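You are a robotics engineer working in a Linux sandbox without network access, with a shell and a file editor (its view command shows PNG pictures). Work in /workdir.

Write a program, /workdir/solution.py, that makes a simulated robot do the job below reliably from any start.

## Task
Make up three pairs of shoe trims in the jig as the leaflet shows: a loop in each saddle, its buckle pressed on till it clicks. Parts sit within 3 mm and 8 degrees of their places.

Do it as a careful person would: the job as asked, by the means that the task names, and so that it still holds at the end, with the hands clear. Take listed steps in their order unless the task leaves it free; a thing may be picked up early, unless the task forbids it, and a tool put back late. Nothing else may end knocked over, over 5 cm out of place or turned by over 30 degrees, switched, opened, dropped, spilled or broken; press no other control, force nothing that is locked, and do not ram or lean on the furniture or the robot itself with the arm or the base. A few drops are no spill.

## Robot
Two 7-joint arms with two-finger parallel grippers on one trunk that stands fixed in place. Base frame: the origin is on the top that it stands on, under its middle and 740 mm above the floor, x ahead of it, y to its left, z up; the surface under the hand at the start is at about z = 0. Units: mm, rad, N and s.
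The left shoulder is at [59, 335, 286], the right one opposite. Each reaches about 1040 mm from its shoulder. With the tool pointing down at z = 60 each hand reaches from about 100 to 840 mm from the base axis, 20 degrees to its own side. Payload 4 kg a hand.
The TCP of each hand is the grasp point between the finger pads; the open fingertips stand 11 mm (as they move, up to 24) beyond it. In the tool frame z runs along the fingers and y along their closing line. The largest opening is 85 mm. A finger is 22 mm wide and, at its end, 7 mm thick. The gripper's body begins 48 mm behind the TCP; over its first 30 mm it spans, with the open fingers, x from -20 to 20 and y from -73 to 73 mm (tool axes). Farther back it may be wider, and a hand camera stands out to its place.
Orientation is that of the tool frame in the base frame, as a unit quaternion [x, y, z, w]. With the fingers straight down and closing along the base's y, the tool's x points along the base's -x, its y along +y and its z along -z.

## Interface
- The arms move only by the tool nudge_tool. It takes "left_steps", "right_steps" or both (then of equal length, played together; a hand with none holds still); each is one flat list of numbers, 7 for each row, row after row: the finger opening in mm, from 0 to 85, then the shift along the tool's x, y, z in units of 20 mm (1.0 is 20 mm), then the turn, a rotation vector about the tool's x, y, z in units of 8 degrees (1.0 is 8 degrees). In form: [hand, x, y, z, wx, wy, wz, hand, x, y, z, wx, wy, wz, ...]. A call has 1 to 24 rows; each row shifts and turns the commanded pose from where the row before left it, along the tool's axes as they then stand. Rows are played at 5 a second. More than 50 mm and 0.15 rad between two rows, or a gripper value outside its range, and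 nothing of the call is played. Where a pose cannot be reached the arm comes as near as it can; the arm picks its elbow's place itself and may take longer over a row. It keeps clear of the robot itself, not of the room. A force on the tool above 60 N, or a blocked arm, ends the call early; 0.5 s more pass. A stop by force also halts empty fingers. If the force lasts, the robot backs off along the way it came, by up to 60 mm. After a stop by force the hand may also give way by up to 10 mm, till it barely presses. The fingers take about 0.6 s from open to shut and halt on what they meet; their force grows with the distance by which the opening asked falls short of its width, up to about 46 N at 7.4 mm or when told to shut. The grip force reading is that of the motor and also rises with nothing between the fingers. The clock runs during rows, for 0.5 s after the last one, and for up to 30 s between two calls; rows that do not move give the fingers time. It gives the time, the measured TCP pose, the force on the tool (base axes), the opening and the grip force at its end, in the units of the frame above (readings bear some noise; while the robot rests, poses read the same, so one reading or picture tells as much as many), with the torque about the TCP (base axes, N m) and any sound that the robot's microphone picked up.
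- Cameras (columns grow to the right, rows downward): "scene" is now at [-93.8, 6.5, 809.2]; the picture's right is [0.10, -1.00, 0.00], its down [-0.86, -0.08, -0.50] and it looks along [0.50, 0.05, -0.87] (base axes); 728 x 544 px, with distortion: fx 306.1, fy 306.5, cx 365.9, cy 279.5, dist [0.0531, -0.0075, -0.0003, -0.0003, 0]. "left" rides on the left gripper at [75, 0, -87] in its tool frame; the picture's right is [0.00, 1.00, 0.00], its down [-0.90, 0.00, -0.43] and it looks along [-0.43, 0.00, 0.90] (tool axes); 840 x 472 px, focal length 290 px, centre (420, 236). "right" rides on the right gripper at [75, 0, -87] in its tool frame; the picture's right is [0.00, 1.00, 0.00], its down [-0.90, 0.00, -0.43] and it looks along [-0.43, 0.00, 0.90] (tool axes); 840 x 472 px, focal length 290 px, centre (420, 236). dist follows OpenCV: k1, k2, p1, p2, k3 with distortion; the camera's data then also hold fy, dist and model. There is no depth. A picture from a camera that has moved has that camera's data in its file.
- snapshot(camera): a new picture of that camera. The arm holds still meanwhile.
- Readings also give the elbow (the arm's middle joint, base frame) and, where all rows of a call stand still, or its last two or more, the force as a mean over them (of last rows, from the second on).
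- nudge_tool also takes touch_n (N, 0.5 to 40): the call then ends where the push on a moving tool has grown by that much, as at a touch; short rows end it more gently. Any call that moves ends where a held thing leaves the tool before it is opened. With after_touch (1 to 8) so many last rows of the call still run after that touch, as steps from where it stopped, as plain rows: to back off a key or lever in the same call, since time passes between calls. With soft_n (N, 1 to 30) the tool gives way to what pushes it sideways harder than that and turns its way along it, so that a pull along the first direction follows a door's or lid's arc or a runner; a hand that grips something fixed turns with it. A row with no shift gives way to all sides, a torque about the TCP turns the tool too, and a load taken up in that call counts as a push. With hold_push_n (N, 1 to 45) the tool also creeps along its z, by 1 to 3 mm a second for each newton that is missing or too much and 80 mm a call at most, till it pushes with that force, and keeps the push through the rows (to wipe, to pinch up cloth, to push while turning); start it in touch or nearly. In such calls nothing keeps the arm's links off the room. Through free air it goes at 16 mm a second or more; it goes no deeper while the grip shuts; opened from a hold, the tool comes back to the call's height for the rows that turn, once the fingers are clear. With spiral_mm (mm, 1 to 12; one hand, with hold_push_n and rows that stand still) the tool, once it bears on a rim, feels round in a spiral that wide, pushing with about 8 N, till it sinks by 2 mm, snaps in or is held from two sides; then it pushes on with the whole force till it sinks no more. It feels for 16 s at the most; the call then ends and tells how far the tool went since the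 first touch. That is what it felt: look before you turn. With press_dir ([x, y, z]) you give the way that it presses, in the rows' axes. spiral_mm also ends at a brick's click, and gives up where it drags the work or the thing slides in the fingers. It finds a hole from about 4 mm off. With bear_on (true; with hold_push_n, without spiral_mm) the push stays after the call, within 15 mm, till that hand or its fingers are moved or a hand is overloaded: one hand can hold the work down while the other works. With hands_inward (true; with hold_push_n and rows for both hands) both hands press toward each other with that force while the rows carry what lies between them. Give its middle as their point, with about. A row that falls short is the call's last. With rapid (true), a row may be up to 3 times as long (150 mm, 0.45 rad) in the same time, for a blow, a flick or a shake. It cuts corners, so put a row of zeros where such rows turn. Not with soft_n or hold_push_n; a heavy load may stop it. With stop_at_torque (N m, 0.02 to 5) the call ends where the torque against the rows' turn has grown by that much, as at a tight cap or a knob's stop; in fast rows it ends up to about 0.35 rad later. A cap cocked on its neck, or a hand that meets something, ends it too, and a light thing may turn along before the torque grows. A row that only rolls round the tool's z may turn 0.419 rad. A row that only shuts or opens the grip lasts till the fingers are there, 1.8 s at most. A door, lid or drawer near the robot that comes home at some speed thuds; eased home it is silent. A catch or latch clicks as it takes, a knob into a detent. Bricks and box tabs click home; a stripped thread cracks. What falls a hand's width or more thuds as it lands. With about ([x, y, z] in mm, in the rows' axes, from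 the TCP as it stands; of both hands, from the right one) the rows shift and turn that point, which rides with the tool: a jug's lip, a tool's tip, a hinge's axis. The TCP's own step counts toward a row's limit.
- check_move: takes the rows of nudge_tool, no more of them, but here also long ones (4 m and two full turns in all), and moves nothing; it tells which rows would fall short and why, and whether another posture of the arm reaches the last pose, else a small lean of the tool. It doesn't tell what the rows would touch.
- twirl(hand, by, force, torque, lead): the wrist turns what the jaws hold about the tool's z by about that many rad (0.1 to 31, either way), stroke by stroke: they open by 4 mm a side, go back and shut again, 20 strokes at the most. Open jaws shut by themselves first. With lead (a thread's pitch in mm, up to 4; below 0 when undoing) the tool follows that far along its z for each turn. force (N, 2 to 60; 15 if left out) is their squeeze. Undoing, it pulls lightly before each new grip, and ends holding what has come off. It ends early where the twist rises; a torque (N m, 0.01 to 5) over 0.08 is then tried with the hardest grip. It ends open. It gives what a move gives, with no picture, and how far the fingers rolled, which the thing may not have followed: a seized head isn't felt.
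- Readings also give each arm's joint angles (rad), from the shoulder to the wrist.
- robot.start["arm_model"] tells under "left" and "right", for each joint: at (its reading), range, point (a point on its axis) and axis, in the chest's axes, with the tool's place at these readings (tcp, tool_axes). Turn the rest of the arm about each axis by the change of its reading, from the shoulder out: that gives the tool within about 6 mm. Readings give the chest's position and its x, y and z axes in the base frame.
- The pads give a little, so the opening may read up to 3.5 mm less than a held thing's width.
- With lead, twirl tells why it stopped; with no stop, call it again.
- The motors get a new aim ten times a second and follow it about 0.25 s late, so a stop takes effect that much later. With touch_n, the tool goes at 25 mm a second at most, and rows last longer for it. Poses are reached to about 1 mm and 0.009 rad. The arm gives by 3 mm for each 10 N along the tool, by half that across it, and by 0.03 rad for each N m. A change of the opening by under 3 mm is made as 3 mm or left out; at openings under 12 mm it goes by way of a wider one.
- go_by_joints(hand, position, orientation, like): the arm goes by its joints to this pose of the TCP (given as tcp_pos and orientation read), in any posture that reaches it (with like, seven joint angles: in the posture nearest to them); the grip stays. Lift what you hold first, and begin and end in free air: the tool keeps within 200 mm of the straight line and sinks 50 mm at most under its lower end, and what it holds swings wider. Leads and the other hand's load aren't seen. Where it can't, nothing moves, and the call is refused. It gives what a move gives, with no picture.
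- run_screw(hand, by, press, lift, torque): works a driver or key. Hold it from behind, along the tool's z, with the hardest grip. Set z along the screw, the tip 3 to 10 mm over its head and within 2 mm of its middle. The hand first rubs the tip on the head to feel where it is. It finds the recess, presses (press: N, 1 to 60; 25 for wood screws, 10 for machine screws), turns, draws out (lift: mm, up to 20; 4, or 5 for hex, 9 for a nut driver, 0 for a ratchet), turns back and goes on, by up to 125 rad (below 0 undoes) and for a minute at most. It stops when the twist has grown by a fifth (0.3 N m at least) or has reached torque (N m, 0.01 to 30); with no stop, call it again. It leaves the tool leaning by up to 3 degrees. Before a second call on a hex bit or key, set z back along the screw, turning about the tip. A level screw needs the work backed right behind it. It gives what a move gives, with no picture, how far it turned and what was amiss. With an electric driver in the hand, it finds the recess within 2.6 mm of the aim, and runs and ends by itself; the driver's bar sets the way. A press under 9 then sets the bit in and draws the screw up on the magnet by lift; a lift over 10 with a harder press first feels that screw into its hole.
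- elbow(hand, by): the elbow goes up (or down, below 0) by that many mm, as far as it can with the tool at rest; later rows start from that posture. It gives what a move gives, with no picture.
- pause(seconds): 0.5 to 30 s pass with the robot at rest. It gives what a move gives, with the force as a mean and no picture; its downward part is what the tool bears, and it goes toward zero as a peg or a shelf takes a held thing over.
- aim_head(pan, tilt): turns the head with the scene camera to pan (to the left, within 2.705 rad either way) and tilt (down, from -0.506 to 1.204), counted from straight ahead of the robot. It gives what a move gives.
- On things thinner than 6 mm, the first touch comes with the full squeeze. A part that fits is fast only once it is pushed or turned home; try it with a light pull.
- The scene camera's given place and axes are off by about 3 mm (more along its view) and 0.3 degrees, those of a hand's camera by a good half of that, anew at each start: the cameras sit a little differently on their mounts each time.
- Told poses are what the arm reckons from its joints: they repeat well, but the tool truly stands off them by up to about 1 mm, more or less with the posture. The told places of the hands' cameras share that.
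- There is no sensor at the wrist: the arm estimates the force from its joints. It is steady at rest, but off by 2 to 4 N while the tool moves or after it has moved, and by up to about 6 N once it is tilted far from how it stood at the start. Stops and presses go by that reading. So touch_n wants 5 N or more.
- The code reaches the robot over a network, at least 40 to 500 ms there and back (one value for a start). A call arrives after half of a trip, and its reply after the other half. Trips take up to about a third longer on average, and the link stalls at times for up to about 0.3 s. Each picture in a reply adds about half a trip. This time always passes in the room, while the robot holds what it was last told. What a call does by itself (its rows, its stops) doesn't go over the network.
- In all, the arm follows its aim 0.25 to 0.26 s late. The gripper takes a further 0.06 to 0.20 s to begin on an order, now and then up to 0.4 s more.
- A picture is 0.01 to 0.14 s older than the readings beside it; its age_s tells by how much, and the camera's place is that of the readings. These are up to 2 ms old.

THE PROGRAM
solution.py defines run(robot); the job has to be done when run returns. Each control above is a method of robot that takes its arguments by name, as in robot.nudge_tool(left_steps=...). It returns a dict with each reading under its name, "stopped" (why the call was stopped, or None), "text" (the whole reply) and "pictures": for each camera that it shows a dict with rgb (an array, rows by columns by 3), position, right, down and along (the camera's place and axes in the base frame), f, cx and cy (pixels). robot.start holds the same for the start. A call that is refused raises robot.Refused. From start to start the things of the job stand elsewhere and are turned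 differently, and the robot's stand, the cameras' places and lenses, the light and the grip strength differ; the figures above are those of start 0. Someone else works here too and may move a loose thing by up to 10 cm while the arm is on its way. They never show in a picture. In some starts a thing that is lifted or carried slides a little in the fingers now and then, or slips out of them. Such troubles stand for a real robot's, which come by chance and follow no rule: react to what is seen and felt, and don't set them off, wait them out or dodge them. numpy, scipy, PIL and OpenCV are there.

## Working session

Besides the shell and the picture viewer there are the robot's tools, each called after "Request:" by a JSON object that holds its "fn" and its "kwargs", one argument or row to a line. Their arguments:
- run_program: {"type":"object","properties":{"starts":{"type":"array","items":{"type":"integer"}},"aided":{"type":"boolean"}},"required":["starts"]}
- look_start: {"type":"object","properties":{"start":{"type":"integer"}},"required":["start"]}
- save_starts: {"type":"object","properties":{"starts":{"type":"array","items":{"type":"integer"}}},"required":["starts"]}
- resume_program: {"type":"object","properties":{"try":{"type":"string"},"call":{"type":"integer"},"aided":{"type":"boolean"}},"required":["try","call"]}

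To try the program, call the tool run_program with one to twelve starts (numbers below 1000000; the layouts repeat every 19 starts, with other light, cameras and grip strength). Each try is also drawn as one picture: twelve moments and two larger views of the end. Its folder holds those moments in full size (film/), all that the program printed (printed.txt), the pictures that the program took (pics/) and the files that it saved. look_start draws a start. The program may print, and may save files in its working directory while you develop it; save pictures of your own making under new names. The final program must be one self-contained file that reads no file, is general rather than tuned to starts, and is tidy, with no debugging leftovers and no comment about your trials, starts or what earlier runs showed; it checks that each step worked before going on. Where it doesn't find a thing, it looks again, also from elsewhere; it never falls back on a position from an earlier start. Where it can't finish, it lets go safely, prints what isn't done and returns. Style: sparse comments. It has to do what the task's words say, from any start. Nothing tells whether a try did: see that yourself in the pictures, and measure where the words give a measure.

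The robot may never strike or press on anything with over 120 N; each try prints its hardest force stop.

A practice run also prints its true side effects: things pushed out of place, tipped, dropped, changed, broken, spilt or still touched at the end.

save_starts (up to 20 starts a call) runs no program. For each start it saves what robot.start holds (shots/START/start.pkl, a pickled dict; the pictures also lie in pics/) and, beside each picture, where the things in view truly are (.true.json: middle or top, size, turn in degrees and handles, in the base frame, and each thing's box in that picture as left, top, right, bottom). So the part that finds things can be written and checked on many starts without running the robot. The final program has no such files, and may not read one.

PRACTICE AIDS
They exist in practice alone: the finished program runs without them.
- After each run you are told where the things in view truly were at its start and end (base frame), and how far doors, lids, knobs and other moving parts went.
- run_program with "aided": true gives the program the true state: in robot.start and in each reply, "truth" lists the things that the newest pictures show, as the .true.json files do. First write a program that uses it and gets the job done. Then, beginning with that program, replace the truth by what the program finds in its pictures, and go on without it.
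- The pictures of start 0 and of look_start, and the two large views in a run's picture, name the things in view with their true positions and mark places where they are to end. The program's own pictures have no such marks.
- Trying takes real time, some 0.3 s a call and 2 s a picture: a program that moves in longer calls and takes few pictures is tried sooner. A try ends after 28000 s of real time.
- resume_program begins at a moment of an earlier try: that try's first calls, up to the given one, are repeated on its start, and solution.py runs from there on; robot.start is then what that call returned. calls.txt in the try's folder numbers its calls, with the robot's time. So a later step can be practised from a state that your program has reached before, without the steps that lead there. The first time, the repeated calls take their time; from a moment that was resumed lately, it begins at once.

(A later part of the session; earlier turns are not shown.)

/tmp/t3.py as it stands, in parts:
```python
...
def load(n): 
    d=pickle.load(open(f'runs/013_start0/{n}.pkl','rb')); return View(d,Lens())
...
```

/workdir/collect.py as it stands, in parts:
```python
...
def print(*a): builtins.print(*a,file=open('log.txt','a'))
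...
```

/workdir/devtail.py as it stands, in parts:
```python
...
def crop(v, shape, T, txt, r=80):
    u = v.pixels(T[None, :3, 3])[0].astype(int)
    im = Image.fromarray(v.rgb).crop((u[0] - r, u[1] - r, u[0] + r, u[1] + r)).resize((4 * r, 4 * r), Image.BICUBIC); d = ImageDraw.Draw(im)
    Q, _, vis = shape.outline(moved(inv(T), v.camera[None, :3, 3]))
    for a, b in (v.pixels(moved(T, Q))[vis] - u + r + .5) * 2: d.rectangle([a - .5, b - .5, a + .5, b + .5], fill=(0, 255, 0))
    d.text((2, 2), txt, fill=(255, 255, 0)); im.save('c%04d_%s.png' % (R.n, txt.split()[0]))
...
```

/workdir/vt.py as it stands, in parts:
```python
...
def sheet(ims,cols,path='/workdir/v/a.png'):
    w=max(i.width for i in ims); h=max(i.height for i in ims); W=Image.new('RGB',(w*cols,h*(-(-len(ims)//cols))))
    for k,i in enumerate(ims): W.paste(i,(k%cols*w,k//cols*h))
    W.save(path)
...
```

```bash
cd /workdir; ls; ls tries 2>/dev/null | head -40; cat al; cat vt.py; sed -n 1,80p dev.py
```

```text
al
base.py
collect.py
dev.py
devtail.py
ex1.py
ex2.py
ex3.py
ex4.py
ex5.py
ex6.py
ex7.py
ex8.py
g1.py
g1b.py
g2.py
g2b.py
g2m.py
geo.py
jig0.pkl
mk.sh
pics
runs
shots
solution.py
src
start0
v
vt.py
#!/bin/sh
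# al RUN from to
awk -v a=$2 -v b=$3 '$1>=a && $1<=b' /workdir/runs/$1/all.txt | sed 's/, /,/g; s/the force on the tool changed.*/TOUCH/; s/stopped in r//; s/  */ /g' | tr -d "{}'" | cut -c1-130 | head -60
import pickle,cv2,numpy as np
from PIL import Image,ImageDraw
def LD(n,run='005_start0'): return pickle.load(open(f'/workdir/runs/{run}/{n}.pkl','rb'))
def zoom(rgb,box,s,grid=20,g=0.8):
    a=(255*(rgb/255.)**g).astype('u1')
    im=Image.fromarray(a).crop(box).resize(((box[2]-box[0])*s,(box[3]-box[1])*s),Image.BICUBIC)
    if grid:
        d=ImageDraw.Draw(im)
        for x in range(-(-box[0]//grid)*grid,box[2],grid):
            X=(x-box[0])*s; d.line([X,0,X,8],fill=(255,255,0)); d.text((X+2,8),str(x),fill=(255,255,0))
        for y in range(-(-box[1]//grid)*grid,box[3],grid):
            Y=(y-box[1])*s; d.line([0,Y,8,Y],fill=(255,255,0)); d.text((10,Y),str(y),fill=(255,255,0))
    return im
def sheet(ims,cols,path='/workdir/v/a.png'):
    w=max(i.width for i in ims); h=max(i.height for i in ims); W=Image.new('RGB',(w*cols,h*(-(-len(ims)//cols))))
    for k,i in enumerate(ims): W.paste(i,(k%cols*w,k//cols*h))
    W.save(path)
class Plot:
    def __init__(s,xl,yl,size=(560,440),step=.2):
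        s.xl,s.yl,s.size=xl,yl,size; s.im=Image.new('RGB',size,'white'); s.d=ImageDraw.Draw(s.im)
        for x in np.arange(np.ceil(xl[0]/step)*step,xl[1],step):
            u=s.uv(x,0)[0]; s.d.line([u,0,u,size[1]],fill=(220,220,220)); s.d.text((u+1,0),'%.1f'%x,fill='black')
        for y in np.arange(np.ceil(yl[0]/step)*step,yl[1],step):
            v=s.uv(0,y)[1]; s.d.line([0,v,size[0],v],fill=(220,220,220)); s.d.text((0,v),'%.1f'%y,fill='black')
    def uv(s,x,y): return (x-s.xl[0])/(s.xl[1]-s.xl[0])*s.size[0],(s.yl[1]-y)/(s.yl[1]-s.yl[0])*s.size[1]
    def dots(s,x,y,c):
        c=np.broadcast_to(c,(len(x),3))
        for a,b,k in zip(*s.uv(x,y),c): s.d.rectangle([a,b,a+1,b+1],fill=tuple(int(i) for i in k))
import os; os.environ['OMP_NUM_THREADS']='1'
import pickle,time,glob,json,sys
from PIL import Image,ImageDraw
for f in sorted(glob.glob('/workdir/src/p[0-9]*.py')): exec(compile(open(f).read(),f,'exec'))
np.set_printoptions(precision=2,suppress=True,linewidth=200)
cv2.setNumThreads(1)
def yaw_of(T): return np.arctan2(T[1,0],T[0,0])/DEG
def dataset(n,cal=True):
    d=pickle.load(open(glob.glob(f'/workdir/runs/01[45]_start{n}/data.pkl')[-1] if n!=13 else '/workdir/runs/015_start13/data.pkl','rb'))
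    d['lens']={a:Lens() for a in('left','right')}
    for k in('cal','survey','close'):
        vs=[]
        for p in d[k]:
            v=View(p,d['lens'][p['arm']],p['width']); v.p=p; v.arm=p['arm']; vs.append(v)
        d[k]=vs
    for a,l in d['lens'].items(): l.learn_table([v for v in d['cal']+d['survey'] if v.arm==a])
    f=f'/tmp/cal{n}.pkl'
    if cal and os.path.exists(f):
        c=pickle.load(open(f,'rb')); d['jig']=c['jig']
        for a in d['lens']: d['lens'][a].offset=c[a]
    return d
SETS=[0,1,3,4,7,8,9,11,12,13,16,17,18]
def draw(v,shape,T,r=60,s=3,txt='',centre=None,col=(0,255,0)):
    u=v.pixels(T[None,:3,3] if centre is None else np.array([centre],float))[0].astype(int)
    im=Image.fromarray(v.rgb).crop((u[0]-r,u[1]-r,u[0]+r,u[1]+r)).resize((2*r*s,2*r*s),Image.BICUBIC); dr=ImageDraw.Draw(im)
    P,_,vis=shape.outline(moved(inv(T),v.camera[None,:3,3])); uv=(v.pixels(moved(T,P))[vis]-u+r+.5)*s
    for a,b in uv: dr.rectangle([a-.5,b-.5,a+.5,b+.5],fill=col)
    dr.text((2,2),txt,fill=(255,255,0)); return im
def tilt_of(T): return np.degrees(np.arccos(np.clip(T[2,2],-1,1)))
def closeups(d):
    out={}
    for v in d['close']: out.setdefault(tuple(v.p['target']),[]).append(v)
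    return [(next(t for t in d['things'] if tuple(t['centre'])==k),vs) for k,vs in out.items()]
KINDS={'slotted loop':(LOOP,('red','tan','black')),'pronged buckle':(BUCKLE,('gold','silver','black'))}
def true_colour(t,V):
    sh,cs=KINDS[t['name']]; T=pose(t['centre'],Z*t['yaw']*DEG)[None]
    return cs[int(np.argmax([coloured(sh,c,V,T)[0] for c in cs]))]
def err(T,t): return T[:3,3]-t['centre'],(yaw_of(T)-t['yaw']+90)%180-90,tilt_of(T)-t['tilt']
```

Request:
{"fn": "look_start", "kwargs": {
  "start": 0
}}

```text
time: 0.0
left_tcp_pos: [428.4, 166.4, 317.9]
left_orientation: [0.0, 1.0, 0.0, 0.0]
left_ft_force: [0.0, 0.0, 0.0]
left_torque: [0.0, 0.0, 0.0]
left_grip_width: 85.3
left_grasp_force: 0.0
left_joint angles: [-0.227, 0.351, -0.897, 1.536, 0.276, 1.388, 2.45]
left_elbow: [194.0, 369.0, 683.0]
right_tcp_pos: [455.4, -296.3, 255.3]
right_orientation: [0.002, 1.0, 0.001, -0.001]
right_ft_force: [0.0, 0.0, 0.0]
right_torque: [0.0, 0.0, 0.0]
right_grip_width: 85.3
right_grasp_force: 0.0
right_joint angles: [-0.773, 0.744, -1.52, 1.696, 0.747, 1.445, 2.293]
right_elbow: [251.9, -534.0, 600.1]
chest position: [-0.1, 0.2, 285.9]
chest axes: [[1.0, -0.0002, 0.0], [0.0002, 1.0, 0.0], [0.0, 0.0, 1.0]]
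head pan, tilt: [0.098, 1.049]
pictures: runs/022_start0/pics/000_scene.png, runs/022_start0/pics/000_right.png, runs/022_start0/pics/000_left.png
```

View /workdir/runs/022_start0/pics/000_scene.png

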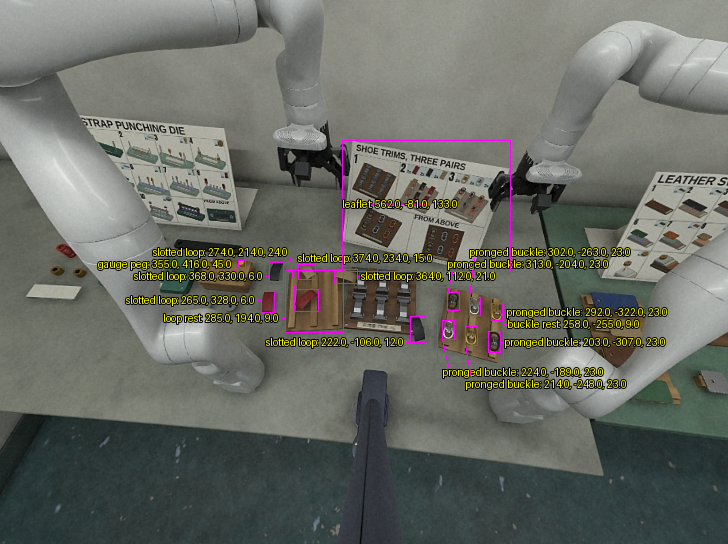

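```bash
cd /workdir; ls runs; ls runs/017_start0 runs/017_start0/film | head -60; grep -v "held" runs/017_start0/log.txt | cut -c1-220 | head -70
```

```text
002_start0
003_start0
005_start0
006_start0
007_start0
008_start0
009_start0
010_start0
011_start0
012_start0
013_start0
014_start0
014_start13
015_start1
015_start11
015_start12
015_start13
015_start16
015_start17
015_start18
015_start3
015_start4
015_start7
015_start8
015_start9
016_start0
016_start3
017_start0
017_start4
018_start0
019_start0
020_start0
021_start0
022_start0
runs/017_start0:
all.txt
c0047_held.png
c0049_held.png
c0068_held.png
c0070_held.png
c0091_held.png
c0093_held.png
c0113_held.png
c0115_held.png
c0133_held.png
c0135_held.png
c0154_held.png
c0156_held.png
c0188_held.png
c0190_held.png
c0196_held.png
c0202_held.png
c0208_held.png
c0214_held.png
c0220_held.png
c0276_held.png
c0278_held.png
c0305_held.png
c0307_held.png
c0313_held.png
c0319_held.png
c0325_held.png
c0338_held.png
c0344_held.png
c0407_held.png
c0409_held.png
c0421_held.png
c0481_held.png
c0557_held.png
c0602_held.png
c0669_held.png
c0671_held.png
c0677_held.png
c0690_held.png
c0703_held.png
c0709_held.png
c0715_held.png
c0771_held.png
c0773_held.png
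c0797_held.png
c0799_held.png
c0812_held.png
c0857_held.png
c0859_held.png
c0871_held.png
c0894_held.png
c0896_held.png
c0907_held.png
c0943_held.png
c0945_held.png
c0958_held.png
c0976_held.png
c0978_held.png
c0991_held.png
#34 t68 SURVEY 2 rests; red l 0.91 [266 328   6]; red l 0.91 [275 214  24]; black l 0.89 [369 330   6]; silver b 0.53 [ 301 -263   22]; tan l 0.75 [364 113  22]; tan l 0.74 [375 235  16]; black l 0.68 [ 222 -105   12]; b
#34 t68 choose tan loop [364.1 112.7  21.6] y80.2 t4.4
  #38 inspect right 2 views 0.70 [362.2 110.3  22.4] y79.6 t7.8 err [-1.8 -1.7  1.4] -0.4 tilt 6
  #46 pick right w29 lean 8
  #52 lower h 0.0 [357.7  63.6  56.6] y-0.2 t178.6 off [-0.5  0.1] F [-0.9, -1.4, 7.1]
  #54 deliver True
#54 t120 choose black loop [ 221.9 -105.4   12.4] y19.1 t11.4
  #58 inspect right 2 views 0.85 [ 219.7 -106.    12.7] y18.6 t12.2 err [-2.3 -0.   0.7] -0.4 tilt 11
  #67 pick right w29 lean 1
  #73 lower h -0.7 [357.5  -0.5  57.7] y-0.3 t169.1 off [-0.5 -0.3] F [1.1, -2.4, 2.6]
  #75 deliver True
#75 t149 choose red loop [274.8 214.2  24. ] y144.8 t0.6
  #81 inspect left 2 views 0.94 [275.4 215.   24.6] y144.7 t0.4 err [0.4 0.  0.6] -0.3 tilt 0
  #90 pick left w29 lean 0
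  #96 lower h -0.2 [353.7 -64.3  55.4] y0.4 t179.9 off [ 0.9 -0.2] F [2.1, 0.8, 4.8]
  #98 deliver True
#98 t192 choose tan loop [375.2 234.8  16.3] y39.5 t19.1
  #103 inspect left 2 views 0.91 [374.7 235.   15.8] y39.6 t18.0 err [0.7 1.  0.8] 0.6 tilt 17
  #112 pick left w29 lean 6
  #118 lower h 1.0 [254.1  64.1  56.2] y0.2 t168.8 off [ 1.9 -1.1] F [-0.1, -0.6, -1.3]
  #120 deliver True
#120 t224 choose black loop [368.6 330.1   6.3] y0.0 t1.7
  #124 inspect left 2 views 0.88 [368.5 330.    6.3] y0.1 t0.5 err [ 0.5 -0.   0.3] 0.1 tilt 0
  #132 pick left w29 lean 0
  #138 lower h 0.2 [266.   -0.1  54.7] y-0.0 t179.7 off [ 1.3 -0.6] F [1.4, 0.4, -0.5]
  #140 deliver True
#140 t261 choose red loop [265.7 327.9   6.1] y8.1 t0.7
  #145 inspect left 2 views 0.82 [265.4 328.2   6. ] y8.0 t0.3 err [ 0.4  0.2 -0. ] 0.0 tilt 0
  #153 pick left w29 lean 12
  #159 lower h 1.3 [268.4 -63.9  54.3] y-0.1 t168.4 off [ 1.3 -0. ] F [3.4, -0.4, -0.4]
  #161 deliver True
#161 t294 choose black buckle [ 311.5 -203.6   23.2] y169.1 t0.0
  #166 inspect right 2 views 0.60 [ 311.  -204.2   23. ] y168.8 t0.0 err [-2.  -0.2  0. ] -0.2 tilt 0
  #175 FAIL pick 1163 right [ 311.  -204.2   45.3] y168.8 t180.0 at [ 311.  -203.8   98.1] w 42.1
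  #175 pick False
#175 t322 choose black buckle [ 311.  -204.2   23. ] y168.8 t0.0
  #179 inspect right 2 views 0.69 [ 311.6 -203.8   22.4] y168.7 t0.0 err [-1.4 -0.8 -0.6] -0.3 tilt 0
  #187 pick right w29 lean 0
  #193 lower h 2.9 [356.3  64.1  59.9] y-0.6 t179.8 off [0.  0.4] F [0.4, -1.3, 1.8]
  #199 lower h 3.1 [355.9  63.7  59.9] y-0.2 t179.8 off [0.5 0. ] F [1.5, -1.2, 3.7]
  #205 lower h 3.2 [357.5  63.6  59.9] y-0.3 t179.8 off [ 0.3 -0.1] F [0.3, -1.5, 2.0]
  #211 lower h 3.0 [354.5  63.8  59.9] y-0.3 t179.8 off [ 0.  -0.1] F [0.0, -1.6, 1.9]
  #217 lower h 3.1 [356.5  65.2  59.9] y-0.2 t179.8 off [ 0.5 -0.2] F [0.0, -2.2, 2.0]
  #223 lower h 3.1 [356.1  62.3  59.9] y-0.1 t179.8 off [0.4 0.7] F [1.5, -0.4, 1.1]
  #228 lower h -0.3 [140.1 -60.5  26.6] y0.4 t179.8 off [0.2 0.4] F [1.2, -1.9, 1.1]
  #230 laid [140.  -60.    4.7] y180.0 t0.0
  #230 deliver False
#230 t401 choose black buckle [140.  -60.    4.7] y180.0 t0.0
  #235 inspect right 2 views 0.63 [140.2 -60.1   6.1] y0.8 t0.0 err [-1.8 -0.1  1.1] -0.2 tilt 0
  #245 FAIL pick 1163 right [140.2 -60.1  28.4] y0.8 t180.0 at [140.8 -60.5  98.8] w 41.6
  #245 pick False
#245 t425 choose black buckle [140.2 -60.1   6.1] y0.8 t0.0
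  #250 inspect right 2 views 0.66 [140.3 -59.1   5.2] y1.1 t0.0 err [-1.7 -0.1  0.2] 0.1 tilt 0
  #260 FAIL pick 1163 right [140.3 -59.1  27.5] y-178.9 t180.0 at [140.2 -59.5  97.8] w 41.6
  #260 pick False
#260 t451 choose black buckle [140.3 -59.1   5.2] y1.1 t0.0
  #266 inspect left 2 views 0.62 [142.2 -57.9   4.4] y1.1 t0.0 err [ 0.2  0.1 -0.6] 0.1 tilt 0
  #275 pick left w29 lean 0
  #281 lower h 0.8 [354.5  63.9  60.1] y-179.9 t179.7 off [-0.1 -0.4] F [-1.7, 1.3, 1.3]
   #285 nudge_tool stopped: None heard: snap
  #286 press True z 59.6
  #288 deliver True
#288 t505 choose silver buckle [ 300.7 -262.9   22.4] y170.8 t0.0
  #295 inspect right 3 views 0.49 [ 300.8 -263.4   22.7] y170.0 t0.0 err [-1.2 -0.4 -0.3] -1.0 tilt 0
  #304 pick right w29 lean 0
  #310 lower h 3.1 [355.5  -0.6  60. ] y0.1 t179.7 off [0.4 0.4] F [0.1, -2.8, 0.3]
  #316 lower h 3.2 [355.6  -0.2  60. ] y-0.3 t179.7 off [0.9 0.4] F [-0.5, -1.8, 3.3]
  #322 lower h 3.4 [357.   -0.6  60. ] y0.1 t179.7 off [0.3 0.6] F [-1.8, -2.1, 1.4]
  #328 lower h 0.8 [354.2  -0.7  60. ] y2.2 t179.7 off [0.2 0.1] F [-0.6, -0.4, 4.0]
  #335 press False z 59.1
```

```bash
cd /workdir; ./al 017_start0 42 54; ./al 017_start0 170 175;  ./al 017_start0 183 193; ls runs/016_start3 | head -5; grep -n "FAIL" runs/016_start3/log.txt | head -5; grep -n "stopped" runs/017_start4/log.txt | cut -c1-200 | head
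```

```text
43 nudge r [362.5,103.9,69.4] F [1.8,-1.9,0.8] w 42.4 0.0 42.0 touch_n: 15 
44 nudge r [362.2,107.1,44.6] F [0.0,-1.1,0.9] w 42.4 0.0 42.0 touch_n: 6 
45 nudge r [362.2,107.0,44.9] F [0.0,-1.0,1.0] w 26.8 13.1 24.0 
46 nudge r [362.9,102.9,109.8] F [0.1,-0.3,1.1] w 26.8 13.3 24.0 
48 go_by r [354.9,63.4,109.1] F [1.3,-0.2,1.0] w 26.8 12.5 
51 nudge r [357.8,63.1,70.2] F [0.7,-2.7,2.2] w 26.8 12.9 24.0 touch_n: 15 
52 nudge r [357.2,63.7,56.6] F [-0.9,-1.4,7.1] w 26.8 13.1 24.0 touch_n: 6 
53 nudge r [357.0,63.4,56.5] F [0.0,0.2,0.5] w 40.3 0.1 40.0 
54 nudge r [358.9,63.7,98.8] F [-0.2,-3.0,0.7] w 40.3 0.0 40.0 
171 nudge r [311.2,-204.4,70.1] F [-0.7,-1.7,2.2] w 40.3 0.1 42.0 touch_n: 15 
172 nudge r [311.0,-204.1,45.5] F [0.9,-1.8,2.3] w 40.3 0.0 42.0 touch_n: 6 
173 nudge r [311.6,-203.8,49.1] F [-0.7,-3.7,13.9] w 18.5 3.5 20.0 
174 nudge r [311.2,-203.8,49.4] F [1.1,-1.0,1.3] w 42.1 0.1 42.0 
175 nudge r [311.0,-203.8,98.1] F [0.2,-2.1,2.4] w 42.1 0.1 42.0 
184 nudge r [311.4,-203.6,69.4] F [0.2,-1.8,1.6] w 42.1 0.0 42.0 touch_n: 15 
185 nudge r [311.6,-203.8,44.3] F [0.7,-0.8,1.1] w 42.1 0.1 42.0 touch_n: 6 
186 nudge r [311.6,-203.8,44.5] F [0.7,-0.9,1.3] w 28.9 45.4 20.0 
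187 nudge r [311.7,-203.9,102.7] F [-1.1,-1.8,-0.8] w 28.9 45.5 20.0 
189 go_by r [356.9,63.9,108.0] F [1.7,-1.8,1.9] w 28.9 45.7 
192 nudge r [355.9,64.1,73.7] F [0.8,-2.7,0.5] w 28.9 45.4 20.0 touch_n: 15 
193 nudge r [356.3,64.5,62.8] F [0.4,-1.3,1.8] w 28.9 45.1 20.0 touch_n: 6 TOUCH
c0057_held.png
c0059_held.png
c0065_held.png
c0071_held.png
c0077_held.png
40:  #136 FAIL deliver 1222 left [304.   50.4  56.2] y-1.0 t179.8 at [225.9 166.  114.9] w 0.0
47:  #176 FAIL pick 1153 left [195.9 177.1  26.1] y71.9 t132.5 at [191.6  98.1  99.3] w 78.4
54:  #194 FAIL deliver 1222 right [297.   40.7  55.7] y-176.2 t154.8 at [147.4 164.7 108.6] w 24.8
62:  #223 FAIL pick 1153 right [195.5 188.   27.1] y80.4 t155.9 at [202.5 216.9  93.6] w 78.8
66:  #238 FAIL pick 1153 left [193.9 178.3  26.1] y-101.3 t162.3 at [191.4 157.7  93.2] w 78.4
67:   #236 nudge_tool stopped: None heard: snap
76:   #260 nudge_tool stopped: None heard: snap
450:   #1226 nudge_tool stopped: None heard: snap
536:   #1488 nudge_tool stopped: stopped in row 1 (left hand): the force on the tool passed its limit at 60 N (the readings are from after the stop); the commanded pose is now the mea heard: None
542:   #1498 nudge_tool stopped: stopped in row 4 (left hand): the held thing left the tool; the commanded pose is now the measured one heard: None
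555:   #1530 nudge_tool stopped: stopped in row 4 (left hand): the held thing left the tool; the commanded pose is now the measured one heard: None
```

```bash
cd /workdir; ls shots; ls shots/1 shots/1/pics; python - <<'E'
import json
for t in json.load(open('/workdir/shots/1/pics/000_scene.true.json'))[:30] if isinstance(json.load(open('/workdir/shots/1/pics/000_scene.true.json')),list) else json.load(open('/workdir/shots/1/pics/000_scene.true.json')).items(): print(str(t)[:170])
E
```

```text
0
1
10
1017
11
12
13
14
15
16
17
18
19
2
20
3
36
39
4
5
58
6
7
8
9
shots/1:
pics
start.pkl

shots/1/pics:
000_left.json
000_left.png
000_left.true.json
000_right.json
000_right.png
000_right.true.json
000_scene.json
000_scene.png
000_scene.true.json
('time_s', 0.0)
('things', [{'name': 'slotted loop', 'centre': [167.0, 132.0, 6.0], 'size': [66.0, 29.0, 12.0], 'yaw': 88.0, 'tilt': 178, 'foot_top_z': [-1.0, 13.0], 'box': [366, 343, 39
```

```bash
cd /workdir; cat > /tmp/lf.py <<'E'
import sys; sys.path.insert(0,'/workdir')
from dev import *
from vt import sheet
ims=[]
for n in range(19):
    s=pickle.load(open(f'/workdir/shots/{n}/start.pkl','rb'))
    best=None
    ts=json.load(open(f'/workdir/shots/{n}/pics/000_scene.true.json'))['things']
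    lf=[t for t in ts if t['name']=='leaflet']
    t=lf[0]
    l,tp,r,b=t['box']
    im=Image.fromarray(s['pictures']['scene']['rgb']).crop((l,tp,r,b)); im=im.resize((320,int(320*im.height/im.width)),Image.BICUBIC)
    ImageDraw.Draw(im).text((2,2),str(n),fill=(255,255,0)); ims.append(im)
    print(n,t['centre'],t['size'],t['yaw'],t['tilt'],len(lf))
sheet(ims,5)
E
python /tmp/lf.py
```

```text
0 [562.0, -81.0, 133.0] [420.0, 193.0, 265.0] -100.0 0 1
1 [529.0, 34.0, 133.0] [420.0, 193.0, 265.0] -91.0 0 1
2 [603.0, -59.0, 133.0] [420.0, 193.0, 265.0] -85.0 0 1
3 [509.0, 7.0, 133.0] [420.0, 193.0, 265.0] -93.0 0 1
4 [594.0, 214.0, 133.0] [420.0, 193.0, 265.0] -91.0 0 1
5 [534.0, -40.0, 133.0] [420.0, 193.0, 265.0] -80.0 0 1
6 [591.0, -24.0, 133.0] [420.0, 193.0, 265.0] -86.0 0 1
7 [529.0, -21.0, 133.0] [420.0, 193.0, 265.0] -92.0 0 1
8 [578.0, 13.0, 133.0] [420.0, 193.0, 265.0] -88.0 0 1
9 [548.0, -22.0, 133.0] [420.0, 193.0, 265.0] -84.0 0 1
10 [580.0, 68.0, 133.0] [420.0, 193.0, 265.0] -94.0 0 1
11 [571.0, 119.0, 133.0] [420.0, 193.0, 265.0] -92.0 0 1
12 [609.0, 21.0, 133.0] [420.0, 193.0, 265.0] -91.0 0 1
13 [575.0, -254.0, 133.0] [420.0, 193.0, 265.0] -86.0 0 1
14 [569.0, 15.0, 133.0] [420.0, 193.0, 265.0] -96.0 0 1
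15 [598.0, 40.0, 133.0] [420.0, 193.0, 265.0] -92.0 0 1
16 [522.0, 20.0, 133.0] [420.0, 193.0, 265.0] -84.0 0 1
17 [579.0, -88.0, 133.0] [420.0, 193.0, 265.0] -97.0 0 1
18 [580.0, 127.0, 133.0] [420.0, 193.0, 265.0] -86.0 0 1
```

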